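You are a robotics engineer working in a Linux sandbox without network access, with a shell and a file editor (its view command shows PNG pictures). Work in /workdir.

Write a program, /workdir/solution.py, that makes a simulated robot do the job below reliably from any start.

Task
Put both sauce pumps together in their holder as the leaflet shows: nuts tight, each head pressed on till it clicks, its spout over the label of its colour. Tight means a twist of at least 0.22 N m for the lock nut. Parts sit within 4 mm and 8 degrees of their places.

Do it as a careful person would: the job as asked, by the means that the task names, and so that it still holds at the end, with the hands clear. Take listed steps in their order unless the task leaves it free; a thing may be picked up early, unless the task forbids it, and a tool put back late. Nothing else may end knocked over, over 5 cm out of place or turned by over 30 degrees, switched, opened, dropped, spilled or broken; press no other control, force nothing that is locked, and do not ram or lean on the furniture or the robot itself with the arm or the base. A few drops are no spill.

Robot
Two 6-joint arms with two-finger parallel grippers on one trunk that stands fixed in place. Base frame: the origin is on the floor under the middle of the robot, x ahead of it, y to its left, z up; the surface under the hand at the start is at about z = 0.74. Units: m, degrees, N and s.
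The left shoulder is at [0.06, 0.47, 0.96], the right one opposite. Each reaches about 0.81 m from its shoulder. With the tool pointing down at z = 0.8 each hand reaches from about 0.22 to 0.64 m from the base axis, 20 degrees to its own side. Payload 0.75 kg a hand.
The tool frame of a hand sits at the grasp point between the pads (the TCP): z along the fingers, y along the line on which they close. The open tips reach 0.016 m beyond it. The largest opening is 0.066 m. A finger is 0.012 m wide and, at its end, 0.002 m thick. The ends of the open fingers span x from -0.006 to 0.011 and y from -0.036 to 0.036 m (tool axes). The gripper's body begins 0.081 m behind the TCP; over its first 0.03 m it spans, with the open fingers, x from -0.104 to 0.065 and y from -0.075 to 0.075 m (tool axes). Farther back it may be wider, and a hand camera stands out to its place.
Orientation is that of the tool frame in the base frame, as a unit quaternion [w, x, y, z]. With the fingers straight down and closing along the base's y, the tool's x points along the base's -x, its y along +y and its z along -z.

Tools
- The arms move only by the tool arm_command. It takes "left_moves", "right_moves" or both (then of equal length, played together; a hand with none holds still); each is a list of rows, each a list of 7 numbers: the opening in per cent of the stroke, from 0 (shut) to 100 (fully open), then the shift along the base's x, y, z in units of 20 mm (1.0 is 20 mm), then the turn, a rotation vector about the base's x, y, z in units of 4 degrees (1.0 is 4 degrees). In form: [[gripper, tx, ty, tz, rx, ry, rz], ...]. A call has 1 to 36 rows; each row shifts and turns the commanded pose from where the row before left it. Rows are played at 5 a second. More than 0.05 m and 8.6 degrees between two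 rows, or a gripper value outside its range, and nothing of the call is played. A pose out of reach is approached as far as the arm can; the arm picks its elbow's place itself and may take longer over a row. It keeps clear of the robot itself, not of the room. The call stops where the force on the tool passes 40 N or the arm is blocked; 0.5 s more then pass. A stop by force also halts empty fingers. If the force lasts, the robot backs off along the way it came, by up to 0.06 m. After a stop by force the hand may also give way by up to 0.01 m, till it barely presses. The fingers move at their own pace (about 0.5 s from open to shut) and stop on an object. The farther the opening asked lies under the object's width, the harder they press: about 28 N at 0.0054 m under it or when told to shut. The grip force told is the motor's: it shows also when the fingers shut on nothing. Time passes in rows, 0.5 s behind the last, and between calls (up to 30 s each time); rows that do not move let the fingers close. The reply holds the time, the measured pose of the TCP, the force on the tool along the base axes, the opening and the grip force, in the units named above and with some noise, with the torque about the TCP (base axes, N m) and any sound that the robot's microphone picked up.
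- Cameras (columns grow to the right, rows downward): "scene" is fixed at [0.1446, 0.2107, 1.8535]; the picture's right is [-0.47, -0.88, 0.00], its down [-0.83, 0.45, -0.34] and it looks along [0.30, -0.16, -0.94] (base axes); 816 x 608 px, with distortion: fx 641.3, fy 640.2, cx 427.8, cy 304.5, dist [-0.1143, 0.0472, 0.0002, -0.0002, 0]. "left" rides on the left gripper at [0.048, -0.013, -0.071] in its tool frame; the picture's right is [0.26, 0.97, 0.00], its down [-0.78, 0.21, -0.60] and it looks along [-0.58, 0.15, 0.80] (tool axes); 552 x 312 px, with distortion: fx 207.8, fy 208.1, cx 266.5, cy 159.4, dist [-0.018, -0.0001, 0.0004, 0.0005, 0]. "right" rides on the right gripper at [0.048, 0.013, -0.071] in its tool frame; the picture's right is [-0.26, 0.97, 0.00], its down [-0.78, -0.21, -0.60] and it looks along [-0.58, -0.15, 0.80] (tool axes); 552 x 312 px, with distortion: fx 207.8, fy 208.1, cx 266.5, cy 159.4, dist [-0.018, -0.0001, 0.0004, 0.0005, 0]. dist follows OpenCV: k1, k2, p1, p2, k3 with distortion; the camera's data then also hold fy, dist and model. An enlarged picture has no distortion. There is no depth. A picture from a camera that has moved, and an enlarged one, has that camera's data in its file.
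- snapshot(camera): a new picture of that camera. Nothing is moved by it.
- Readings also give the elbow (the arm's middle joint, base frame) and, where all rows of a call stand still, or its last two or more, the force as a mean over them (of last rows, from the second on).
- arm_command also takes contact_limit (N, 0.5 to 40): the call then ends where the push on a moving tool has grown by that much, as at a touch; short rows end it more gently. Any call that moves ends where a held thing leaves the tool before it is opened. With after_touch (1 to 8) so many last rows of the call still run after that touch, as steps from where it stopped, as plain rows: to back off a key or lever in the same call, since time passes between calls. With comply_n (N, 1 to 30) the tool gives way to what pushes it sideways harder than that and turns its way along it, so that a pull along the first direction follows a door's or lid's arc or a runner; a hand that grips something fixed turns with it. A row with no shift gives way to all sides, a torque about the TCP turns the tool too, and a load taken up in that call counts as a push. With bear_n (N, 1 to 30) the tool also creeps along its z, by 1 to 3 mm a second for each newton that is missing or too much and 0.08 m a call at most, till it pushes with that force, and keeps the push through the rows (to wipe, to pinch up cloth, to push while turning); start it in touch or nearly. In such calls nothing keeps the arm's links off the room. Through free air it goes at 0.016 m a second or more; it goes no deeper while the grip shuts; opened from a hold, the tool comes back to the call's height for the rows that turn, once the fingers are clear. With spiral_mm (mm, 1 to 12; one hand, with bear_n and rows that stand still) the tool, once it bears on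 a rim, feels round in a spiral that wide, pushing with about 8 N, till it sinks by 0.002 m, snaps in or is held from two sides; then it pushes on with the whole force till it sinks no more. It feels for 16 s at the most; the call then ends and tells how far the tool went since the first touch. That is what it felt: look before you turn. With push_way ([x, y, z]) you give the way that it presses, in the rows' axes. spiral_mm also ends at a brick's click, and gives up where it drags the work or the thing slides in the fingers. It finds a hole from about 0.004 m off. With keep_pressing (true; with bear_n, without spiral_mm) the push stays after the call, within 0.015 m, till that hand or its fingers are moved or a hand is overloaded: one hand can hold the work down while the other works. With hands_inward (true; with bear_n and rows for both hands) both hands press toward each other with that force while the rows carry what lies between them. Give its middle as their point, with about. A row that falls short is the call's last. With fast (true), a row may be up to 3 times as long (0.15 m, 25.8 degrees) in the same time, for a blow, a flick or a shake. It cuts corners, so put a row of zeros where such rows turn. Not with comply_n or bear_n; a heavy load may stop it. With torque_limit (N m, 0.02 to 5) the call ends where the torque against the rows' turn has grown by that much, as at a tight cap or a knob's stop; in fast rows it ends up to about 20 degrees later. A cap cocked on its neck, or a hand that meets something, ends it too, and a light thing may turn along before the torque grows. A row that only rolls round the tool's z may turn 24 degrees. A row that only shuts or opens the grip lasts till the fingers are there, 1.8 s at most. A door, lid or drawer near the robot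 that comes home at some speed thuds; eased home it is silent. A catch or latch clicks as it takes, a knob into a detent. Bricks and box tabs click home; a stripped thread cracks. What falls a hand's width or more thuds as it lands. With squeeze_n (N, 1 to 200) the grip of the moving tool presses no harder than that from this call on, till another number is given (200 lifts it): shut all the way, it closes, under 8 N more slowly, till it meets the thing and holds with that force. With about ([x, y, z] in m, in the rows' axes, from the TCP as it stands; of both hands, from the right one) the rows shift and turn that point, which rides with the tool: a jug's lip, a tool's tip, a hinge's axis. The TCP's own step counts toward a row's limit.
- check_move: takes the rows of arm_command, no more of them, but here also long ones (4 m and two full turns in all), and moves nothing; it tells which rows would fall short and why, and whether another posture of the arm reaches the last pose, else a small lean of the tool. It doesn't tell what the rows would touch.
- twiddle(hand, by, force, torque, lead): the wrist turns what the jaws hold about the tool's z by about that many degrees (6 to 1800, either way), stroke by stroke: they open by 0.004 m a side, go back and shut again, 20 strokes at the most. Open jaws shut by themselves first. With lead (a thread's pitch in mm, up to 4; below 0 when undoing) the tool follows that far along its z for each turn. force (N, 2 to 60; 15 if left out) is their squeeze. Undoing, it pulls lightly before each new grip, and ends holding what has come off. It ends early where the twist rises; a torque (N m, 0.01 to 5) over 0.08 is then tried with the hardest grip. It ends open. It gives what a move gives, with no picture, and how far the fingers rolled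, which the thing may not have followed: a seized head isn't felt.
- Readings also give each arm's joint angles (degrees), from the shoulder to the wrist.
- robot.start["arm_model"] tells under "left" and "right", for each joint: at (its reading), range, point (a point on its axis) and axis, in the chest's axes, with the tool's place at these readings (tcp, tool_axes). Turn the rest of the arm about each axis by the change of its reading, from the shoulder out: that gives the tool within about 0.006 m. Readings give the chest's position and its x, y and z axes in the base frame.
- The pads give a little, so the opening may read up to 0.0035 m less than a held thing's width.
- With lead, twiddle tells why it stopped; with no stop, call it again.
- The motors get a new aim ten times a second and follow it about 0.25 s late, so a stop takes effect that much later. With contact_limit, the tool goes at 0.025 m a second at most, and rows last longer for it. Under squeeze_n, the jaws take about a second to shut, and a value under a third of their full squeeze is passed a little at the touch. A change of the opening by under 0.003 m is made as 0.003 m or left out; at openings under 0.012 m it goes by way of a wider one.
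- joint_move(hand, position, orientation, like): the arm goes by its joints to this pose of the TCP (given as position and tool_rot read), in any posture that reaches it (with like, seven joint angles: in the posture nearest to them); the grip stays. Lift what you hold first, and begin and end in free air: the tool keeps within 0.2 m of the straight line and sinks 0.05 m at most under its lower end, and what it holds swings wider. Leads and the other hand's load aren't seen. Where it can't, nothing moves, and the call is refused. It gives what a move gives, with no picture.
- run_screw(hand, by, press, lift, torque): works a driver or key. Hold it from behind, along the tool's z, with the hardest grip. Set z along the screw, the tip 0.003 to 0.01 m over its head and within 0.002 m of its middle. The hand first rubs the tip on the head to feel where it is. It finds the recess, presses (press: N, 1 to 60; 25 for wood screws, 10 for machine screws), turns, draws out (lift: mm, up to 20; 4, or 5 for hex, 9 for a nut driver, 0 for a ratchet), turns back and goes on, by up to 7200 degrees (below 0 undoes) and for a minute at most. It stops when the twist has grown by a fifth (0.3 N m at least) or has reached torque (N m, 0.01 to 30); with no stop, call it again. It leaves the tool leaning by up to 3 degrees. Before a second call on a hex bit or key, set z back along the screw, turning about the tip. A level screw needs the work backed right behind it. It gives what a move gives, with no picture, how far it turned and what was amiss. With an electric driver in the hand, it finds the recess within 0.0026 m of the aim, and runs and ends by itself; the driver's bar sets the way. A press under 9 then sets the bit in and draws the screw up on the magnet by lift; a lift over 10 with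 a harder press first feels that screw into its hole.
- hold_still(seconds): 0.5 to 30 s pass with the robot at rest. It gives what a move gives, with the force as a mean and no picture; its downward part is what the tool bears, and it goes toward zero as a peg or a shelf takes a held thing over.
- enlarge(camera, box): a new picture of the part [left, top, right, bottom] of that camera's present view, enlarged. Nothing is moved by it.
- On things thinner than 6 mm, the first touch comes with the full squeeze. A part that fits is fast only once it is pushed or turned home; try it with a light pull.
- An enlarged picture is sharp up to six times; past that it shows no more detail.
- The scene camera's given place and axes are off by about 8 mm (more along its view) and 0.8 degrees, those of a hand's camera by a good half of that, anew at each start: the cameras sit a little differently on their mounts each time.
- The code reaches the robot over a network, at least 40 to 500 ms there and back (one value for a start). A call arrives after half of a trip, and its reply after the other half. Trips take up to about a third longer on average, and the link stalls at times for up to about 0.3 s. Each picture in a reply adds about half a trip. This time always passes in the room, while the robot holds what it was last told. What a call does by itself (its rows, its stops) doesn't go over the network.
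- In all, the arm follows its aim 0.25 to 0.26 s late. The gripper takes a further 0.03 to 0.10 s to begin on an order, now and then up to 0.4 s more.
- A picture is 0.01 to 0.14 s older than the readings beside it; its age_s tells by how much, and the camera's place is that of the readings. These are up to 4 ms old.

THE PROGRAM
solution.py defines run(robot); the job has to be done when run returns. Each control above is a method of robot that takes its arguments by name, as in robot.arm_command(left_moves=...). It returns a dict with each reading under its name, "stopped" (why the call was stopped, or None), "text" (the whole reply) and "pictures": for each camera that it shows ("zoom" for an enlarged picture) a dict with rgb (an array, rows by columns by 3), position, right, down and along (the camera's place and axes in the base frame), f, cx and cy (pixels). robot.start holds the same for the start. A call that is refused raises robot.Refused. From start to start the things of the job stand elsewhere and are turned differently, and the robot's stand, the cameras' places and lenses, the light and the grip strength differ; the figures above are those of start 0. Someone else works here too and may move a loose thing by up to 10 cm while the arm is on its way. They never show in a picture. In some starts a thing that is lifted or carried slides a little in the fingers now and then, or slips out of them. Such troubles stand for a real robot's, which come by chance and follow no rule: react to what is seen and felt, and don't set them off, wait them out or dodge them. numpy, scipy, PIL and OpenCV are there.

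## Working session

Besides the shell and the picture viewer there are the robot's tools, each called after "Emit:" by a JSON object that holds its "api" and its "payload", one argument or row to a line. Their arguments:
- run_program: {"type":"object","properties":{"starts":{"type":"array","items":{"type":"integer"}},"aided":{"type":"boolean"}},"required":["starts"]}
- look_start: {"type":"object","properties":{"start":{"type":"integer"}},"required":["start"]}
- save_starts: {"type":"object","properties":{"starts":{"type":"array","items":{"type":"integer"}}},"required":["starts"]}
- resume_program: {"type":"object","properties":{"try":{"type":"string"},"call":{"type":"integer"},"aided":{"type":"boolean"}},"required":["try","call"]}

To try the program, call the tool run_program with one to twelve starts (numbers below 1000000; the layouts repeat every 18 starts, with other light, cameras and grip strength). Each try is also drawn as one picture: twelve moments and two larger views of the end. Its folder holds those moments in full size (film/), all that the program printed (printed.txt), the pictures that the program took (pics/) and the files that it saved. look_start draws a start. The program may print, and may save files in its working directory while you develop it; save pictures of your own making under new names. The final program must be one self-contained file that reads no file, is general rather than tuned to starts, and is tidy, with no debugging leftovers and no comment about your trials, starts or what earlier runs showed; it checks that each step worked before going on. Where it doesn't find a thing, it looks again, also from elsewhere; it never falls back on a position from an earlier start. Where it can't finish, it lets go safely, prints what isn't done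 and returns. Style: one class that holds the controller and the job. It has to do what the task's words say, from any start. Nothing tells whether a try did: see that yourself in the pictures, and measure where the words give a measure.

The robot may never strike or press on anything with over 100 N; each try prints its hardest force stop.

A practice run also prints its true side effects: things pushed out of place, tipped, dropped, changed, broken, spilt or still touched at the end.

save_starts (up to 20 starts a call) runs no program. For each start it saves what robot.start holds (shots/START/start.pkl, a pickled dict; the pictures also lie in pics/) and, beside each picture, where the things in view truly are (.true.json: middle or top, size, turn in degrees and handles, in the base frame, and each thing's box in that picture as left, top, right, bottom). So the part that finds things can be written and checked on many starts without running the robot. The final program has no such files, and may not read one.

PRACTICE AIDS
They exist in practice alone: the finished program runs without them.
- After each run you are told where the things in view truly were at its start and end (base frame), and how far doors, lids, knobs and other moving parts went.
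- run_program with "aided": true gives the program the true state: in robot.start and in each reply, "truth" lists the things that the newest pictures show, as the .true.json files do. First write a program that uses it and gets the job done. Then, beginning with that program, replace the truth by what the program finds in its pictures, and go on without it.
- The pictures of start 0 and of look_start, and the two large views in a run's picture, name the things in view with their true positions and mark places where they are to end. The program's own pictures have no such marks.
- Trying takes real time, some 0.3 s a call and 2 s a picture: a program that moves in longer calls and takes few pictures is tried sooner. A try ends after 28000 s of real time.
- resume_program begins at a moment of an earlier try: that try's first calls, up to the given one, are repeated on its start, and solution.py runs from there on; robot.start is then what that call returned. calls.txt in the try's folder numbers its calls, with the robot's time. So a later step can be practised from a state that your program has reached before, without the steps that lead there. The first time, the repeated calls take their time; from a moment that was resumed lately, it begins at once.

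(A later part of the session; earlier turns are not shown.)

```bash
cd /workdir && cat src/c_vision.py
```

```text
# ---------------------------------------------------------------- pictures
# A view holds an undistorted picture, its lens, its camera's pose T and the pixels behind fingers.

def camera_pose(picture):
    axes = np.array([picture[key] for key in ('right', 'down', 'along')]).T
    return pose(picture['position'], Rotation.from_matrix(axes).as_matrix())


def new_view(picture):
    rgb = np.ascontiguousarray(picture['rgb'], np.uint8)
    return Record(rgb=rgb, image=rgb.astype(np.float32), size=np.array(rgb.shape[1::-1]), f=picture['f'],
                  centre=np.array([picture['cx'], picture['cy']]) - .5, T=camera_pose(picture),
                  blind=bordered(np.zeros(rgb.shape[:2], np.uint8)), maps={})


def bordered(blind):
    return np.pad(blind[2:-2, 2:-2], 2, constant_values=1)


def project(view, P):
    c = (P - view.T[:3, 3]) @ view.T[:3, :3]
    return view.centre + view.f * c[..., :2] / np.maximum(c[..., 2:], 1e-4)


def pixels(view, uv):
    """Rows and columns of the pixels uv. What lies outside the picture falls on its blind border."""
    return tuple(np.clip(uv[..., i] + .5, 0, view.size[i] - 1).astype(int) for i in (1, 0))


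def shows(view, uv):
    return view.blind[pixels(view, uv)] == 0


def across(view, P, D):
    """Directions in the picture at right angles to the edges."""
    d = unit(project(view, P + 1e-4 * D) - project(view, P))
    return np.stack([d[..., 1], -d[..., 0]], -1)


def blank_out(view, corners, margin):
    """Mark the outline of a convex body as blind."""
    depth = apply(inv(view.T), corners)[:, 2]
    if depth.min() > .003:
        hull = cv2.convexHull(np.clip(project(view, corners), -2e4, 2e4).astype(np.int32))
        cv2.fillConvexPoly(view.blind, hull, 1)
        cv2.polylines(view.blind, [hull], True, 1, 3 + int(2 * margin * view.f / depth.max()))


def colour_map(view, name):
    """How well each pixel has the named colour, from 0 to 255."""
    if name not in view.maps:
        hue, rich, bright = cv2.split(cv2.cvtColor(view.image / 255, cv2.COLOR_RGB2HSV))
        dark = bright < .42 * np.percentile(bright[view.blind == 0], 70)
        bands = {'red': (-20, 11, .55), 'orange': (9, 32, .62), 'yellow': (33, 62, .6), 'green': (85, 170, .35),
                 'blue': (-170, -125, .3)}
        masks = {key: ((hue - low) % 360 < high - low) & (rich > least) & (bright > .12)
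                 for key, (low, high, least) in bands.items()}
        masks['pale'] = ~np.any(list(masks.values()), 0) & ~dark
        masks['black'] = dark
        view.maps.update({key: cv2.GaussianBlur(255 * mask.astype(np.uint8), (0, 0), 1) for key, mask in masks.items()})
    return view.maps[name]


def softened(view):
    """The view blurred till the wires of a distant spring run together."""
    return Record(**{**vars(view), 'image': cv2.GaussianBlur(view.image, (0, 0), 1.3), 'maps': {}})


def filled(view, T):
    """A coarser view in which the wires of a spring near T run together into a plain patch."""
    foot, top = project(view, apply(T, [UP * .01, UP * .05]))
    width = view.f * .024 / norm(apply(T, UP * .03) - view.T[:3, 3])
    if width < 35:
        return softened(view)

    def stroke(share):
        half = int(share * norm(top - foot) / 2) + 1
        end = np.round(half * unit(top - foot)).astype(int)
        return cv2.line(np.zeros((2 * half + 1,) * 2, np.uint8), (half - end).tolist(), (half + end).tolist(), 1)
    wires = abs(view.image - cv2.medianBlur(view.rgb, max(5, int(width / 4) | 1))).max(2)
    wires = cv2.GaussianBlur(wires, (0, 0), .7)
    patch = np.clip(wires / (4 * np.median(wires) + 3) - .5, 0, 1)
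    patch = cv2.morphologyEx(cv2.morphologyEx(patch, cv2.MORPH_CLOSE, stroke(.22)), cv2.MORPH_OPEN, stroke(.5))
    k = 1 + int(width / 45)
    size = view.size // k
    patch = cv2.resize(100 * patch[:size[1] * k, :size[0] * k], size.tolist(), interpolation=cv2.INTER_AREA)
    return Record(image=cv2.merge([patch] * 3), size=size, f=view.f / k, centre=(view.centre + .5) / k - .5, T=view.T,
                  blind=bordered(view.blind[k // 2::k, k // 2::k][:size[1], :size[0]]), maps={})


def edge_maps(view, blur):
    """For each of 12 directions, how near each pixel is to an edge across that direction."""
    if blur not in view.maps:
        smooth = cv2.GaussianBlur(view.image, (0, 0), 1.)
        gx, gy = cv2.Sobel(smooth, -1, 1, 0) / 8, cv2.Sobel(smooth, -1, 0, 1) / 8
        xx, xy, yy = (gx * gx).sum(2), (gx * gy).sum(2), (gy * gy).sum(2)
        angle, size = .5 * np.arctan2(2 * xy, xx - yy), np.sqrt(xx + yy)
        x, y = np.meshgrid(*[np.arange(n, dtype=np.float32) for n in view.size])
        c, s = np.cos(angle), np.sin(angle)
        crest = (size >= cv2.remap(size, x + c, y + s, 1)) & (size >= cv2.remap(size, x - c, y - s, 1))
        crest &= view.blind == 0
        floor = 2.5 * np.percentile(size, 35) + .5
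        maps = np.zeros((12, *size.shape), np.uint8)
        for k in range(12):
            along = crest & (np.abs(np.cos(angle - k * np.pi / 12)) > .965)
            for level in (1, 2.5):
                far = cv2.distanceTransform((~(along & (size > level * floor))).astype(np.uint8), cv2.DIST_L2, 3)
                maps[k] += (127 * np.exp(-.5 * np.minimum(far / blur, 9) ** 2)).astype(np.uint8)
        view.maps[blur] = maps
    return view.maps[blur]


def agreement(view, uv, n, blur):
    """How well edges lie under the pixels uv, across the directions n, and which of these pixels show."""
    k = np.round(np.arctan2(n[..., 1], n[..., 0]) * 12 / np.pi).astype(int) % 12
    at = pixels(view, uv)
    seen = view.blind[at] == 0
    return edge_maps(view, blur)[(k, *at)] * seen / 254, seen


def crossings(view, uv, n, reach):
    """Offsets and weights of the edges met along the directions n through the pixels uv."""
    s = np.arange(-reach - 3, reach + 3.1, .5)
    t = np.stack([-n[:, 1], n[:, 0]], 1)
    profile = 0
    for side in (-1.5, -.5, .5, 1.5):
        at = ((uv + side * t)[:, None] + s[:, None] * n[:, None]).astype(np.float32)
        profile = profile + cv2.remap(view.image, at, None, cv2.INTER_LINEAR, borderMode=cv2.BORDER_REPLICATE) / 4
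    x = np.arange(-5, 6)
    kernel = x * np.exp(-.5 * (x / 1.6) ** 2)
    slope = norm(cv2.filter2D(profile, -1, (2 * kernel / (kernel @ x))[None]))
    a, b, c = slope[:, 4:-6], slope[:, 5:-5], slope[:, 6:-4]
    offset = s[5:-5] + .25 * np.clip((a - c) / np.minimum(a - 2 * b + c, -1e-6), -1, 1)
    floor = min(2.5 * np.percentile(slope, 25) + .5, 5.)
    weight = np.where((b >= a) & (b > c) & (b > floor), np.sqrt(b / (b + 8 * floor)), 0)
    return offset, weight * shows(view, uv[:, None] + s[5:-5, None] * n[:, None])


def flow(view, P, pivot):
    """How the pixels of the points P move with a shift and a turn about pivot."""
    c = apply(inv(view.T), P)
    g = np.concatenate([np.tile(np.eye(2), (len(P), 1, 1)), -c[:, :2, None] / c[:, 2:, None]], 2)
    g = view.f / c[:, 2:, None] * g @ view.T[:3, :3].T
    return np.concatenate([g, np.cross((P - pivot)[:, None], g)], 2)


def settle(view, trace, pivot, spread, step, widths):
    """Draw the edges given by trace(motion) onto those of the picture, beginning at step.

    spread is the covariance of the shift and turn about pivot before this picture."""
    prior = np.linalg.inv(spread)
    for width in widths:
        P, D = trace(about(pivot, step))
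        keep = shows(view, project(view, P))
        if keep.sum() < 8:
            return None
        P, D = P[keep], D[keep]
        n = across(view, P, D)
        J = np.einsum('ni,nij->nj', n, flow(view, P, pivot + step[:3]))
        offset, weight = crossings(view, project(view, P), n, np.ceil(2.5 * width + 1))
        change, trust = np.zeros(6), min(1., 40 / len(J)) / width ** 2
        for _ in range(6):
            miss = offset - (J @ change)[:, None]
            w = weight * np.exp(-.5 * (miss / width) ** 2)
            w /= w.sum(1, keepdims=True) + .12
            H = trust * J.T * w.sum(1) @ J + prior
            change = change + np.linalg.solve(H, trust * J.T @ (w * miss).sum(1) - prior @ (step + change))
        step = step + change
    near = (weight * np.exp(-.5 * (miss / (1.2 * width)) ** 2)).max(1)
    return Record(step=step, spread=np.linalg.inv(H), count=len(J), support=np.minimum(near / .45, 1).mean(),
                  surprise=np.sqrt(step @ prior @ step))


def fit(view, trace, pivot, spread):
    """Try many placings within spread, settle the likeliest few and give the best of them."""
    P, D = trace(np.eye(4))
    keep = shows(view, project(view, P))
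    if keep.sum() < 8:
        return None
    thin = slice(None, None, 1 + keep.sum() // 150)
    P, D = P[keep][thin], D[keep][thin]
    uv, n, J = project(view, P), across(view, P, D), flow(view, P, pivot)
    root, chance = np.linalg.cholesky(spread), np.random.default_rng(0)
    blur = 2. if np.sqrt(((J @ root) ** 2).sum(2).mean()) < 8 else 4.
    draws = np.r_[np.zeros((1, 6)), 1.3 * chance.standard_normal((2500, 6))]
    for scatter in (.35, .12, 0):
        value, seen = agreement(view, uv + np.einsum('nij,kj->kni', J @ root, draws), n, blur)
        merit = (value + .25 * ~seen).mean(1) - .004 * (draws ** 2).sum(1)
        draws = draws[np.argsort(-merit)[:40]]
        if scatter:
            draws = np.r_[draws, np.repeat(draws, 20, 0) + scatter * chance.standard_normal((800, 6))]
    starts = []
    for step in draws @ root.T:
        if len(starts) < 3 and all(norm(J @ (step - other)).mean() > blur for other in starts):
            starts.append(step)
    results = [settle(view, trace, pivot, spread, step, (blur, 1.5, 1., .7)) for step in starts]
    return max(filter(None, results), key=lambda r: r.support - .004 * r.surprise ** 2, default=None)


def scan(views, shape, area, z, others=()):
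    """Places and turns in area (x0, x1, y0, y1) where the upright model suits the views, best first."""
    views = [softened(view) for view in views] if shape.wiry else views
    spacing, blur = (.005, 4.) if shape.big else (.002, 2.)
    yaws = np.arange(0, shape.period, 7.5 * DEG) if shape.period else np.zeros(1)
    side = 26 * spacing
    tile = np.arange(spacing - side, side, 2 * spacing) / 2
    tile = np.stack(np.meshgrid(tile, tile, [0.]), -1).reshape(-1, 3)
    found = np.zeros((0, 5))
    for x in np.arange(area[0], area[1], side) + side / 2:
        for y in np.arange(area[2], area[3], side) + side / 2:
            middle = np.array([x, y, z])
            near = [view for view in views if shows(view, project(view, middle + tile[::45] + UP * .02)).mean() > .3]
            near = sorted(near, key=lambda view: norm(view.T[:3, 3] - middle))[:5]
            shifts = tile[tinted(near, shape.spots[:1], pose(middle), tile) > .45]
            if near and len(shifts):
                merits = np.array([matched(near, shape, T, shifts, others, blur) * tinted(near, shape.spots, T, shifts) ** .5
                                   for T in (pose(middle, yaw=yaw) for yaw in yaws)])
                found = np.r_[found, np.c_[merits.max(0), middle + shifts, yaws[merits.argmax(0)]]]
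    best = []
    while len(found) and len(best) < 10:
        merit, *place, yaw = found[found[:, 0].argmax()]
        best.append((merit, pose(place, yaw=yaw)))
        found = found[norm(found[:, 1:4] - place) > 8 * spacing]
    return best


def tinted(views, spots, T, shifts=np.zeros((1, 3))):
    """For each shift of the model, the share of its spots that have their colour in the views."""
    good, count = np.zeros(len(shifts)) + 1e-9, 0
    for view in views:
        for colour, points in spots:
            uv = project(view, apply(T, points) + shifts[:, None])
            seen = shows(view, uv)
            good, count = good + (colour_map(view, colour)[pixels(view, uv)] * seen).sum(1) / 255, count + seen.sum(1)
    return good / (count + 1) if spots else good + 1


def matched(views, shape, T, shifts=np.zeros((1, 3)), others=(), blur=2., unseen=0.):
    """For each shift of the model, the share of its edges that the views bear out."""
    good, count = np.zeros(len(shifts)), 0
    for view in views:
        P, D = edges(shape, T, view.T[:3, 3], others, shape.sunk - 1e-6)
        thin = slice(None, None, 1 + len(P) // 80)
        P, D = P[thin], D[thin]
        if len(P):
            value, seen = agreement(view, project(view, P + shifts[:, None]), across(view, P, D), blur)
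            good, count = good + value.sum(1) / len(P), count + seen.mean(1)
    return (good + .3 * unseen) / (count + .3)


def on_tray(views, shape, T):
    """Whether the model at T plainly stands on a tray: the trays are blue."""
    return tinted(views, spots('blue', .058 if shape.big else .037, 0, 16), T)[0] > .45
```

```bash
cd /workdir && cat src/d_ctl.py
```

```text
# ---------------------------------------------------------------- how each part is handled

def way(guide, mouth, release, bed, rest, height, depth, gape, widths, play, tilts=(25, 20, 30, 35, 40),
        squeeze=200, grasp=.0012, fit=.001):
    """A part meets its guide at the height mouth, is let go at release and ends at rest on its bed.

    It is gripped at its own height, depth beyond the TCP, and then parts the fingers by widths.
    Once in place it has some play: across, up, in tilt and in spin."""
    return Record(guide=guide, mouth=mouth, travel=mouth - release, bed=bed, rest=rest, height=height, depth=depth,
                  gape=gape, widths=widths, play=np.array(play) * [.001, .001, DEG, DEG], tilts=np.array(tilts) * DEG,
                  squeeze=squeeze, grasp=grasp, fit=fit)


HEAD = way('plunger', .1, .089, 'plunger', .088, .019, .012, .056, (.031, .041), (.6, 1.5, 2.5, 4), (30, 25, 35, 40), fit=.0007)
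WAYS = {
    'jar': way('holder', .095, .012, 'holder', .012, .102, .004, .02, (.0008, .006), (1.1, .2, .15, 1.2),
               (20, 10, 30, 40, 50), grasp=.0015, fit=.0015),
    'cover': way('jar', .11, .099, 'jar', .101, .023, .01, .06, (.036, .044), (.8, .2, .15, 1)),
    'barrel': way('cover', .031, -.08, 'cover', -.0855, .1215, .008, .056, (.036, .043), (.5, .3, .2, 0),
                  (25, 20, 30, 35, 40, 45)),
    'ball': way('barrel', .126, .126, 'barrel', .003, .008, .0155, .03, (.011, .0175), (.5, .5, 0, 0), (0,),
                squeeze=10, grasp=.0006, fit=.0015),
    'spring': way('barrel', .126, .098, 'barrel', .028, .05, .008, .04, (.018, .027), (.5, .5, .3, 0), squeeze=10),
    'plunger': way('barrel', .126, .09, 'barrel', .088, .06, .006, .026, (.006, .012), (.3, 1, 1, 0)),
    'nut': way('plunger', .079, .022, 'cover', .0295, .016, .01, .066, (.046, .054), (.5, .7, .4, 0), fit=.0007),
    'collar': way('plunger', .1, .048, 'plunger', .043, .009, .0145, .04, (.017, .024), (.4, .7, .7, 0),
                  grasp=.0008, fit=.0007),
    'red head': HEAD,
    'yellow head': HEAD,
}
STEPS = ('jar', 'cover', 'barrel', 'ball', 'spring', 'plunger', 'nut', 'collar', 'head')
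SEARCH_ORDER = ('jar', 'cover', 'barrel', 'nut', 'ball', 'collar', 'red head', 'yellow head', 'plunger', 'spring')
PITCH, NUT_TIGHT, TWIST = .003, .0205, .32
SPOUT_WAY, SPOUT_ASIDE = -np.pi / 2, 45 * DEG
WALLS = ([((x, y, .088), np.pi / 2) for x in (-.1145, 0, .1145) for y in (-.025, 0, .025)]
         + [((x, y, .088), 0.) for x in (-.08, -.06, -.04, .04, .06, .08) for y in (-.054, .054)])

# How far a thing may unexpectedly have moved: across, up, in tilt and in spin.
SLIDE = (.003, .005, 4 * DEG, 3 * DEG)
STILL = (.0005, .0005, 1 * DEG, .5 * DEG)
NUDGE = (.002, .0005, .3 * DEG, 2 * DEG)
STUCK = (.002, .006, 2.5 * DEG, 3 * DEG)

REACH = .598
STRAY = np.square([.0015] * 3 + [.3 * DEG] * 3)
SAGGING = [1, 2, 4]
BAND = np.array([.22, .75, .65, .22, .3, .3]) * DEG
FINEST_STEP = np.array([.015, .03, .05, .08, .06, .15]) * DEG
STIFFNESS = np.array([43, 265, 227, 10.4, 37, 10.4])
PAD, FINGERTIP = np.array([.002, 0, 0]), np.array([.0068, 0, .0183])
WORKTOP = (.22, .72, -.62, .62)
SURVEY = ((.24, .47, 1.03, 0, 0), (.25, .27, 1.03, -15, 0), (.27, .16, 1.02, 60, 5), (.36, .10, 1.02, 55, 18),
          (.40, .16, 1.03, 25, 12), (.44, .30, 1.01, 20, 28), (.42, .38, 1.03, -5, 10), (.36, .22, 1.02, -65, 5))
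SURVEY_SHIFTS = (0., .03, -.03)


# ---------------------------------------------------------------- the controller and the job

class PumpFitter:
    """Sees, moves and does the job. A step that goes wrong raises RuntimeError and is tried again."""

    def __init__(self, robot):
        self.robot = robot
        self.doubt = np.zeros((0, 0))
        self.things, self.pumps, self.done, self.sounds = [], [], [], ''
        self.arms = self.left, self.right = self.new_arm('left', 1), self.new_arm('right', -1)
        self.read(robot.start)

    # ------------------------------------------------------------ what is known, and how well

    def new_slot(self, sigmas):
        first = len(self.doubt)
        self.doubt = block_diag(self.doubt, np.diag(np.square(sigmas)))
        return np.arange(first, len(self.doubt))

    def new_arm(self, name, side):
        start = self.robot.start
        given, picture = start['arm_model'][name], start['pictures'][name]
        chest = pose(start['chest position'], Rotation.from_matrix(np.array(start['chest axes']).T).as_matrix())
        tool = chest @ pose(given['tcp'], Rotation.from_matrix(np.array(given['tool_axes']).T).as_matrix())
        rest, mount = np.array(given['at'])[JOINTS] * DEG, inv(tool) @ camera_pose(picture)
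        return Record(kind='arm', name=name, side=side, tool=tool, rest=rest, q=rest, lens=picture, given_mount=mount,
                      points=apply(chest, np.array(given['point'])[JOINTS]),
                      axes=unit(np.array(given['axis'])[JOINTS] @ chest[:3, :3].T),
                      offsets=np.zeros(6), offset_slot=self.new_slot([2.2 * DEG] * 6),
                      sag=np.zeros(6), sag_slot=self.new_slot([.2 * DEG] * 3),
                      mount=mount, mount_slot=self.new_slot([.003, .003, .008] + [.5 * DEG] * 3),
                      stray=np.eye(4), stray_slot=self.new_slot(np.sqrt(STRAY)),
                      lag=np.zeros(6), width=.066, opening=.066, load=None, taken_at=None)

    def new_thing(self, kind, shape=None):
        """A thing's pose T is taken in the frame of what it is on: an arm, another thing or None for the base."""
        thing = Record(kind=kind, shape=shape or MODELS[kind], T=np.eye(4), on=None, slot=self.new_slot([0] * 6),
                       lost=True, home=None)
        self.things.append(thing)
        return thing

    def reset(self, slot, variances, keep=0.):
        self.doubt[slot] *= keep
        self.doubt[:, slot] *= keep
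        self.doubt[slot, slot] += variances

    def suppose(self, thing, T, slack, on=None):
        """Take the thing to be at T, give or take slack, whatever was known of it."""
        thing.T, thing.on, thing.lost = inv(self.where(on)) @ T, on, False
        self.loosen(thing, slack, 0.)

    def loosen(self, thing, slack, keep=1.):
        across, up, tilt, spin = slack
        self.reset(thing.slot, np.square([across, across, up, tilt, tilt, spin * bool(thing.shape.period)]), keep)

    def jostle(self, pump, keep=.6):
        """The holder may have been nudged, and the parts in it may have moved within their play."""
        self.loosen(self.holder, (.0007, .0001, .03 * DEG, .3 * DEG))
        for part in pump.parts.values():
            if part.home is not None:
                if 'head' in part.kind:
                    part.home = pose(part.home[:3, 3], yaw=bearing(part.T[:, 0]))
                part.T = between(part.home, part.T, keep)
                self.loosen(part, np.sqrt(1 - keep ** 2) * WAYS[part.kind].play, keep)

    def forget_stray(self, arm, keep=0.):
        """The part of an arm's error that no constant explains fades as its posture changes."""
        arm.stray = small(keep * gap(arm.stray, np.eye(4)))
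        self.reset(arm.stray_slot, (1 - keep ** 2) * STRAY, keep)

    def remember(self):
        return self.doubt.copy(), [(item, dict(vars(item))) for item in (*self.arms, *self.things)]

    def recall(self, memory):
        self.doubt = memory[0].copy()
        for item, state in memory[1]:
            vars(item).update(state)

    def correct(self, change):
        for arm in self.arms:
            arm.offsets = arm.offsets + change[arm.offset_slot]
            arm.sag = arm.sag + change[arm.sag_slot] @ np.eye(6)[SAGGING]
            arm.mount = arm.mount @ small(change[arm.mount_slot])
            arm.stray = arm.stray @ small(change[arm.stray_slot])
        for thing in self.things:
            thing.T = thing.T @ small(change[thing.slot])

    def bias(self, arm, q):
        return arm.offsets + arm.sag * loads(arm, q)

    def tool(self, arm, q=None):
        """Where the tool truly is."""
        q = arm.q if q is None else q
        return chain(arm, q + self.bias(arm, q))[0] @ arm.stray

    def where(self, item):
        if item is None:
            return np.eye(4)
        return self.tool(item) if item.kind == 'arm' else self.where(item.on) @ item.T

    def tool_sway(self, arm, q, pivot):
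        """How the tool's pose, taken about pivot, depends on all the unknowns."""
        T, points, axes = chain(arm, q + self.bias(arm, q))
        J = np.zeros((6, len(self.doubt)))
        J[:, arm.offset_slot] = jacobian(points, axes, pivot)
        J[:, arm.sag_slot] = (J[:, arm.offset_slot] * loads(arm, q))[:, SAGGING]
        J[:, arm.stray_slot] = lever(T, pivot)
        return J

    def seen_sway(self, view, thing, pivot):
        """The same for a thing's pose as the view shows it."""
        J = -self.tool_sway(view.arm, view.q, pivot)
        J[:, view.arm.mount_slot] = -lever(view.T, pivot)
        while thing is not None and thing.kind != 'arm':
            J[:, thing.slot] = lever(self.where(thing), pivot)
            thing = thing.on
        return J if thing is None else J + self.tool_sway(thing, thing.q, pivot)

    # ------------------------------------------------------------ seeing

    def other(self, arm):
        return self.left if arm is self.right else self.right

    def photograph(self, arm, points=None, finest=.00018):
        """A picture by the arm's camera, enlarged round the points if there are any."""
        lens = arm.lens
        size = np.array(lens['rgb'].shape[1::-1], float)
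        low, high = np.zeros(2), size
        if points is not None:
            c = apply(inv(self.tool(arm) @ arm.mount), points)
            slope = np.clip(c[:, :2] / np.maximum(c[:, 2:], .01), -1.4, 1.4)
            uv = lens['f'] * slope * (1 + lens['dist'][0] * norm(slope)[:, None] ** 2) + [lens['cx'], lens['cy']]
            share = max((np.ptp(uv, axis=0) / size).max(), finest * lens['f'] / max(np.median(c[:, 2]), .01), 1 / 6)
            half = size * min(share, 1) / 2
            middle = np.clip((uv.min(0) + uv.max(0)) / 2, half, size - half)
            low, high = middle - half, middle + half
        reply = self.robot.enlarge(camera=arm.name, box=[int(round(v)) for v in (*low, *high)])
        view = new_view(reply['pictures']['zoom'])
        self.moved(arm, solve(arm, view.T @ inv(arm.given_mount), arm.q))
        view.arm, view.q = arm, arm.q
        self.place_view(view)
        for hand in self.arms:
            for corners in finger_hulls(hand.width):
                blank_out(view, apply(self.tool(hand), corners), .0006 if hand is arm else .002)
        return view

    def place_view(self, view):
        view.T = self.tool(view.arm, view.q) @ view.arm.mount
        return view

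    def bodies(self, but=()):
        return [(thing.shape, self.where(thing)) for thing in self.things
                if not thing.lost and all(thing is not other for other in but)]

    def measure(self, view, thing):
        """Fit the thing in the view, within what is known of both."""
        T, eye = self.where(thing), self.place_view(view).T[:3, 3]
        floor = thing.shape.sunk - 1e-6 if thing.on is None else -1.
        P, _ = edges(thing.shape, T, eye, floor=floor)
        if not len(P):
            return None
        others = [(shape, F) for shape, F in self.bodies([thing]) if in_the_way(shape, F, P, eye)]
        P = P[unhidden(P, eye, others)]
        if len(P) < 12:
            return None
        pivot, size, rough = P.mean(0), norm(P - P.mean(0)).max() + .001, thing.shape.rough
        J, ray = self.seen_sway(view, thing, pivot), pivot - eye
        blur = block_diag(np.outer(ray, ray) * (.004 + .7 * rough / size) ** 2 + np.eye(3) * rough ** 2,
                          np.eye(3) * (rough / size + .001) ** 2)
        before = J @ self.doubt @ J.T + blur
        view = filled(view, T) if thing.shape.wiry else view
        result = fit(view, lambda M: edges(thing.shape, M @ T, eye, others, floor), pivot, before)
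        if result is None or result.count < 12 or result.surprise > 5:
            return None
        result.J, result.before, result.merit = J, before, result.support - .006 * result.surprise ** 2
        return result

    def sight(self, view, thing, loose=None, slack=None):
        """Fit the thing in the view and learn from a good fit. Gives the share of its edges that show.

        Where the fit is doubtful, try also whether the thing loose has moved by as much as slack."""
        result = self.measure(view, thing)
        if loose is not None and (result is None or result.merit < .88):
            known = self.doubt.copy()
            self.loosen(loose, slack)
            if thing.on is not view.arm:
                self.reset(view.arm.stray_slot, 2 * STRAY, 1.)
            moved = self.measure(view, thing)
            if moved and moved.count >= 20 and moved.merit > max(result.merit + .05 if result else 0, SEEN):
                log('      moved', thing.kind, result and (round(float(result.support), 2), round(float(result.surprise), 1)))
                result = moved
            else:
                self.doubt = known
        self.last_fit = result
        if result is None:
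            return 0.
        if result.support >= SEEN:
            gain = np.linalg.solve(result.before, result.J @ self.doubt).T
            self.correct(gain @ result.step)
            self.doubt -= gain @ (result.before - result.spread) @ gain.T
        return result.support

    def look(self, arm, things, points=None, slack=None, margin=.012):
        """Take a picture of the things and fit them. Tells of each whether it was seen.

        With slack, the last of them may be that far from where it is thought to be."""
        if points is None:
            points = np.concatenate([self.points_of(thing) for thing in things])
        view = self.view = self.photograph(arm, (points[:, None] + margin * np.r_[np.eye(3), -np.eye(3)]).reshape(-1, 3))
        seen = []
        for thing in things:
            if slack is not None and thing is things[-1]:
                doubt = thing, slack
            elif thing.on is not None and thing.on.kind == 'arm':
                doubt = thing, SLIDE if thing.on is arm else STILL
            else:
                doubt = thing if thing.on is None else self.holder, NUDGE
            before = self.where(thing)  # log
            seen.append(self.sight(view, thing, *doubt) >= SEEN)
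            log_look(self, arm, thing, before)
        save(self, view)
        return seen

    def points_of(self, thing):
        return apply(self.where(thing), shape_points(thing.shape))

    def find_mount(self, arm):
        """Learn where the camera sits from the outline of its own fingers."""
        fingers = self.new_thing('fingers', fingers_model(arm.width))
        fingers.on = arm
        for points in (None, self.points_of(fingers)):
            view = self.photograph(arm, points)
            view.blind = bordered(0 * view.blind)
            level = np.percentile(view.image.max(2), 75)
            view.image = np.minimum(view.image, .5 * level) * 200 / level
            self.sight(view, fingers)
        self.things.pop()

    # ------------------------------------------------------------ moving

    def moved(self, arm, q):
        self.forget_stray(arm, np.exp(-norm((q - arm.q)[:5]) / (50 * DEG)))
        arm.lag, arm.q = arm.lag - (q - arm.q), q

    def read(self, reply):
        """Take in a reply. Position, orientation and joint angles are each rounded, so use all three."""
        weights = np.r_[[1 / .00005] * 3, [1 / (.035 * DEG)] * 9]
        for arm in self.arms:
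            w, *xyz = reply[arm.name + '_tool_rot']
            T = pose(reply[arm.name + '_position'], Rotation.from_quat([*xyz, w]).as_matrix())
            q = np.array(reply[arm.name + '_joint angles'])[JOINTS] * DEG
            F, points, axes = chain(arm, q)
            J = np.r_[jacobian(points, axes, F[:3, 3]), np.eye(6)] * weights[:, None]
            self.moved(arm, q + np.linalg.lstsq(J, np.r_[gap(T, F), np.zeros(6)] * weights, rcond=None)[0])
            arm.width = reply[arm.name + '_grip_width']
        self.stop = reply.get('stopped') or ''
        self.sounds += ' '.join(text for text in reply.get('text', '').splitlines() if text.startswith('heard'))
        log_reply(self, reply)

    def joints_for(self, arm, G, q):
        """The readings at which the tool is truly at G."""
        true = solve(arm, G @ inv(arm.stray), q + self.bias(arm, q))
        return true - self.bias(arm, true - self.bias(arm, q))

    def play(self, arm, aims, rest=1, **options):
        """Lead the arm's command through the joint angles aims."""
        rows, last = [], chain(arm, arm.q + arm.lag)[0]
        grip = float(np.clip(arm.opening / .066 * 100, 0, 100))
        for q in aims:
            T = chain(arm, q)[0]
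            step, last = gap(T, last), T
            n = int(max(norm(step[:3]) / .048, norm(step[3:]) / (8.3 * DEG))) + 1
            rows += [[grip, *(step[:3] / .02 / n).tolist(), *(step[3:] / (4 * DEG) / n).tolist()]] * n
        rows += [[grip, 0, 0, 0, 0, 0, 0]] * rest
        if len(aims):
            arm.lag = aims[-1] - arm.q
        for first in range(0, len(rows), 36):
            self.read(self.robot.arm_command(**{arm.name + '_moves': rows[first:first + 36]}, **options))
            if self.stop:
                arm.lag = np.zeros(6)
                break
        part = arm.load
        if part is not None and arm.width < WAYS[part.kind].widths[0]:
            part.T, part.on, part.lost, arm.load = self.where(part), None, True, None
            raise RuntimeError(f'the {part.kind} slipped out of the fingers')

    def path_to(self, arm, goal, q, pace, least=4):
        """Joint angles along the straight way from q to the true tool pose goal, easing in and out."""
        T, path = self.tool(arm, q), [q]
        miss = gap(goal, T)
        for s in eased(max(least, int(1.5 * max(norm(miss[:3]), norm(miss[3:]) * .3) / pace) + 1)):
            path.append(self.joints_for(arm, between(T, goal, s), path[-1]))
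        return path[1:]

    def follow(self, arm, path, trust=1., resume=2, **options):
        """Take the joints along the path, going on where a held thing has only slid in the fingers.

        A joint moves only when its command leads it by its friction band, so the command is given
        that lead on the way and loses it at the end. What the joints then fall short by is put
        down to the lead, as far as trust says; it has to be 0 where something may be touched."""
        path = np.array([arm.q, *path])
        path = np.where(abs(path - arm.q).max(0) > FINEST_STEP, path, arm.q)
        aims, lead = [], arm.lag
        for before, q in zip(path, path[1:]):
            sense = np.sign(q - before) * (abs(q - before) > 1e-6)
            new = np.where(sense != 0, sense * BAND, lead)
            if norm(new - lead) > DEG and norm(q - before) < 2 * DEG:
                aims.append(before + new)
            lead = new
            aims.append(q + lead)
        self.play(arm, aims + [q + lead, q + lead, q], rest=0, **options)
        arm.lag = arm.lag * (1 - trust * (abs(path - path[0]).max(0) > 0))
        if 'left the tool' in self.stop and resume:
            self.play(arm, [], rest=2)
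            self.follow(arm, path[norm(path - arm.q).argmin():], trust, resume - 1, **options)

    def glide(self, arm, *goals, pace=.04, **options):
        """Go straight from one true tool pose to the next."""
        path = [arm.q]
        for goal in goals:
            path += self.path_to(arm, goal, path[-1], pace)
        self.follow(arm, path[1:], **options)

    def approach(self, arm, G, height=.005, **options):
        """Come down to G with each joint from the same side as ever, so that its errors repeat."""
        q = self.joints_for(arm, G, arm.q)
        high = self.joints_for(arm, raised(G, height), q)
        sense = np.where(abs(q - high) > 10 * DEG * height, np.sign(q - high), 1)
        back = high - sense * .3 * DEG
        high = np.where(sense * (q - high) < 0, q, high)
        path = [arm.q + (back - arm.q) * s for s in (.3, .8, 1)] + [back + (high - back) * s for s in (.5, 1)]
        self.follow(arm, path + [high + (q - high) * s for s in (.35, .7, .9, 1)], **options)

    def settle_at(self, arm, goal, tolerance, tip=np.eye(4), tries=4):
        """Bring the tool to goal() till its point tip is off by less than tolerance, or twice that in height."""
        for _ in range(tries):
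            miss = gap(goal() @ tip, self.tool(arm) @ tip)
            if max(norm(miss[:2]), abs(miss[2]) / 2, norm(miss[3:]) * .05) < tolerance:
                break
            self.approach(arm, goal(), trust=.9 if norm(miss[:3]) > .002 else .6)

    def bear(self, arm, q, force, point):
        """Command the soft joints so far beyond q that the tool, held there, pushes at point with force."""
        _, points, axes = chain(arm, q + self.bias(arm, q))
        first, last = arm.q + arm.lag, q + force @ jacobian(points, axes, point)[:3] / STIFFNESS
        self.play(arm, [first + (last - first) * s for s in eased(3 + int(norm(last - first) / (3 * DEG)))], rest=2)

    def set_grip(self, arm, opening, **options):
        """Open or shut the fingers and wait till they rest."""
        arm.opening = opening
        self.play(arm, [], rest=3 + 3 * (options.get('squeeze_n', 200) < 200), **options)
        for _ in range(4 * (opening == 0)):
            before = arm.width
            self.play(arm, [])
            if abs(arm.width - before) < .0004:
                break

    # ------------------------------------------------------------ ways through the room

    def radial(self, arm, point):
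        return bearing(point - arm.points[1])

    def room(self, arm, G, width=None, bodies=None):
        """How near the hand at G, with what it holds, comes to anything."""
        points = [hand_points(round(arm.opening if width is None else width, 3))]
        if arm.load is not None:
            points.append(apply(arm.load.T, shape_points(arm.load.shape)))
        return clearance(apply(G, np.concatenate(points)), self.bodies([arm.load]) if bodies is None else bodies)

    def strain(self, arm, G):
        """A cost that grows as G nears the end of the arm's reach, or twists or straightens its wrist."""
        far, bend = stretch(arm, G), wrist_bend(arm, G)
        twist = wrap(facing(G) - self.radial(arm, G[:3, 3]))
        return ((max(far - .56, .25 - far, 0) / .03) ** 2 + 100 * (far > REACH)
                + (twist / (60 * DEG)) ** 2 + (twist / (85 * DEG)) ** 8
                + (max(.08 - bend[0], 0) / .04) ** 2 + (max(.32 - norm(bend), 0) / .08) ** 2)

    def within_reach(self, arm, G):
        out = apply(G, [0, 0, -.2]) - arm.points[1]
        return pose(-unit(out * [1, 1, 0]) * 1.1 * max(norm(out) - REACH, 0)) @ G

    def travel(self, arm, G):
        """Go to G, over whatever is in the way."""
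        F, bodies = self.tool(arm), self.bodies([arm.load])
        n = 2 + int(norm(gap(G, F) * [1, 1, 1, .2, .2, .2]) / .02)
        wanted = [(s, min(.025, .02 * n * min(s, 1 - s))) for s in np.arange(1, n) / n]
        ends = [F, G]
        for z in np.arange(min(F[2, 3], G[2, 3]), 1.13, .015):
            ends = [self.within_reach(arm, raised(T, max(z - T[2, 3], 0))) for T in (F, G)]
            if all(self.room(arm, between(*ends, s), bodies=bodies) > least for s, least in wanted):
                break
        self.glide(arm, *[T for T, near in zip(ends, (F, G)) if norm(gap(T, near)) > .002], G)
        if self.stop:
            raise RuntimeError(f'the {arm.name} arm was stopped on its way')

    def rise(self, arm, height, **options):
        self.glide(arm, self.within_reach(arm, raised(self.tool(arm), height)), **options)

    def park(self, arm):
        G = aimed((.33, .40 * arm.side, 1.04), 0, 10 * DEG)
        if norm(gap(G, self.tool(arm))[:3]) > .03:
            self.travel(arm, G)

    def watch(self, arm, point, across):
        """Have the arm's camera look at point, as nearly at right angles to the bearing across as may be."""
        bodies, options = self.bodies([self.other(arm).load]), []
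        for yaw in self.radial(arm, point) + np.arange(-50, 51, 10) * DEG:
            for slope in (15 * DEG, 25 * DEG, 35 * DEG):
                eye = point + .3 * (UP * np.sin(slope) - heading(yaw) * np.cos(slope))
                G = aimed(eye, yaw, 55 * DEG - slope) @ pose(-arm.mount[:3, 3])
                ray = point + UP * .005 + np.outer(np.linspace(.15, .6, 10), eye - point)
                cost = self.strain(arm, G) + 4 * np.cos(yaw - across) ** 2 + slope
                cost += max(.03 - clearance(ray, bodies), 0) / .01 + 100 * (self.room(arm, G, .066, bodies) < .025)
                options.append((cost, G))
        G = best(options)
        if norm(gap(G, self.tool(arm)) * [1, 1, 1, .2, .2, .2]) > .02:
            arm.opening = .066
            self.travel(arm, G)
```

```bash
cd /workdir && cat src/e_job.py
```

```text
    # ------------------------------------------------------------ finding the things

    def survey(self, arms, shift=0.):
        """Pictures of the worktop from many places, all of them shifted by so much."""
        views = []
        for arm in arms:
            self.park(self.other(arm))
            for x, y, z, yaw, tilt in SURVEY:
                self.travel(arm, aimed((x + shift, (y + shift) * arm.side, z), -(yaw * DEG + 5 * shift) * arm.side, tilt * DEG))
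                views.append(self.photograph(arm))
            self.park(arm)
        return views

    def study(self, views, thing):
        """Fit the thing in pictures taken earlier. Gives its supports in those that show it."""
        supports = []
        for view in views:
            if shows(view, project(self.place_view(view), self.points_of(thing))).mean() > .25:
                self.forget_stray(view.arm)
                supports.append(self.sight(view, thing))
                self.forget_stray(view.arm)
        return np.array(supports)

    def find_holder(self, views):
        holder, area = self.holder, (.32, .58, -.11, .15) if self.holder.home is None else (.29, .68, -.2, .19)
        holder.lost = True
        central = sorted(views, key=lambda view: -shows(view, project(view, spots('', .1, .8, 24)[0][1] + (.45, .03, 0))).sum())
        guesses = [(merit, T, view) for view in central[:4] for merit, T in scan([self.place_view(view)], holder.shape, area, TABLE)[:1]]
        before, options = self.remember(), []
        for _, T, first in sorted(guesses, key=lambda guess: -guess[0]):
            order = sorted(views, key=lambda view: (view.arm is not first.arm, norm(view.q - first.q)))
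            for yaw in (0, np.pi):
                self.recall(before)
                self.suppose(holder, T @ pose(yaw=yaw), (.02, .0005, .001, 5 * DEG))
                supports = self.study(order, holder)
                front = matched([self.place_view(view) for view in views], DRIP_TRAY, holder.T, others=self.bodies(), unseen=.4)
                log('holder', supports, front, holder.T[:3, 3] * 1000, bearing(holder.T[:, 0]) / DEG)
                if (supports >= SEEN).sum() >= 2:
                    options.append((-supports.mean() - .7 * front[0], self.remember()))
            if any(cost < -1.15 for cost, _ in options):
                break
        self.recall(best(options) if options else before)

    def find_parts(self, kind, views, area):
        """Look through the views for the lost parts of that kind."""
        lost = [part for part in self.parts[kind] if part.lost]
        shape, outside = MODELS[kind], shape_points(MODELS[kind])
        guesses = scan([self.place_view(view) for view in views], shape, area, TRAY - .001, self.bodies()) if lost else []
        for part in lost:
            before, options = self.remember(), []
            free = [T for _, T in guesses if clearance(apply(T, outside), self.bodies()) > -.004
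                    and clearance(apply(T, (outside + outside.mean(0)) / 2), self.bodies()) > .002]
            for T in free[:5]:
                self.recall(before)
                sure = on_tray(views, shape, T)
                self.suppose(part, raised(T, .001 if sure else -.002), (.004, .0004 if sure else .0025, .2 * DEG, 5 * DEG))
                supports = self.study(sorted(views, key=lambda view: norm(view.T[:3, 3] - T[:3, 3])), part)
                colour = tinted([self.place_view(view) for view in views], shape.spots, part.T)[0]
                score = np.sort(supports)[-4:].sum() / np.clip(len(supports), 2, 4) * min(1, colour / .5)
                log(kind, supports, 'colour %.2f score %.2f' % (colour, score), part.T[:3, 3] * 1000, sure)
                if score > SEEN:
                    options.append((-score, self.remember()))
                if score > .75:
                    break
            self.recall(best(options) if options else before)

    def read_labels(self, views):
        """Tell the pumps by their labels. Where these don't show they are as in the leaflet: red on the left."""
        fronts = [view for view in views if apply(inv(self.holder.T), self.place_view(view).T[:3, 3])[1] < -.1]
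        redness = {x: tinted(fronts, [('red', P)], self.holder.T)[0] - tinted(fronts, [('yellow', P)], self.holder.T)[0]
                   for x, P in LABELS.items()}
        log('labels', redness)
        red = .06 if redness[.06] > redness[-.06] + .2 else -.06
        self.pumps = [Record(x=x, colour='red' if x == red else 'yellow', parts={}) for x in LABELS]

    def find_all(self):
        for arm in self.arms:
            self.park(arm)
        for arm in self.arms:
            self.find_mount(arm)
        self.holder = self.new_thing('holder')
        self.parts = {kind: [self.new_thing(kind) for _ in range(1 if 'head' in kind else 2)] for kind in SEARCH_ORDER}
        for shift in SURVEY_SHIFTS:
            views = self.survey(self.arms, shift)
            if self.holder.lost:
                self.find_holder(views)
            for kind in SEARCH_ORDER:
                arm = self.arm_for(kind)
                area = (.26, .65, *sorted((.1 * arm.side, .57 * arm.side)))
                self.find_parts(kind, [view for view in views if view.arm is arm], WORKTOP if shift else area)
            missing = sorted({thing.kind for thing in self.things if thing.lost})
            if not missing:
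                self.holder.home = self.holder.T
                self.read_labels(views)
                return views
        raise RuntimeError('not found: ' + ', '.join(missing))

    def find_again(self, part):
        """Look for a lost part, first round its last place. Tells whether it was found."""
        x, y = part.T[:2, 3]
        near = (x - .13, x + .13, y - .13, y + .13)
        for arms, shift, area in (([self.left if y > 0 else self.right], 0., near), (self.arms, SURVEY_SHIFTS[1], WORKTOP)):
            if part.lost:
                self.find_parts(part.kind, self.survey(arms, shift), area)
        return not part.lost

    def check_holder(self, arm):
        """Have the arm see that the holder is where it is thought to be, or else find it again."""
        self.park(self.other(arm))
        self.watch(arm, self.holder.T[:3, 3] + UP * .1, self.radial(arm, self.holder.T[:3, 3]) + np.pi / 2)
        if self.look(arm, [self.holder], slack=(.008, .0005, .1 * DEG, 4 * DEG))[0]:
            return
        for shift in SURVEY_SHIFTS:
            self.find_holder(self.survey([arm], shift))
            if not self.holder.lost:
                return
        raise RuntimeError('the holder was not found again')
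```

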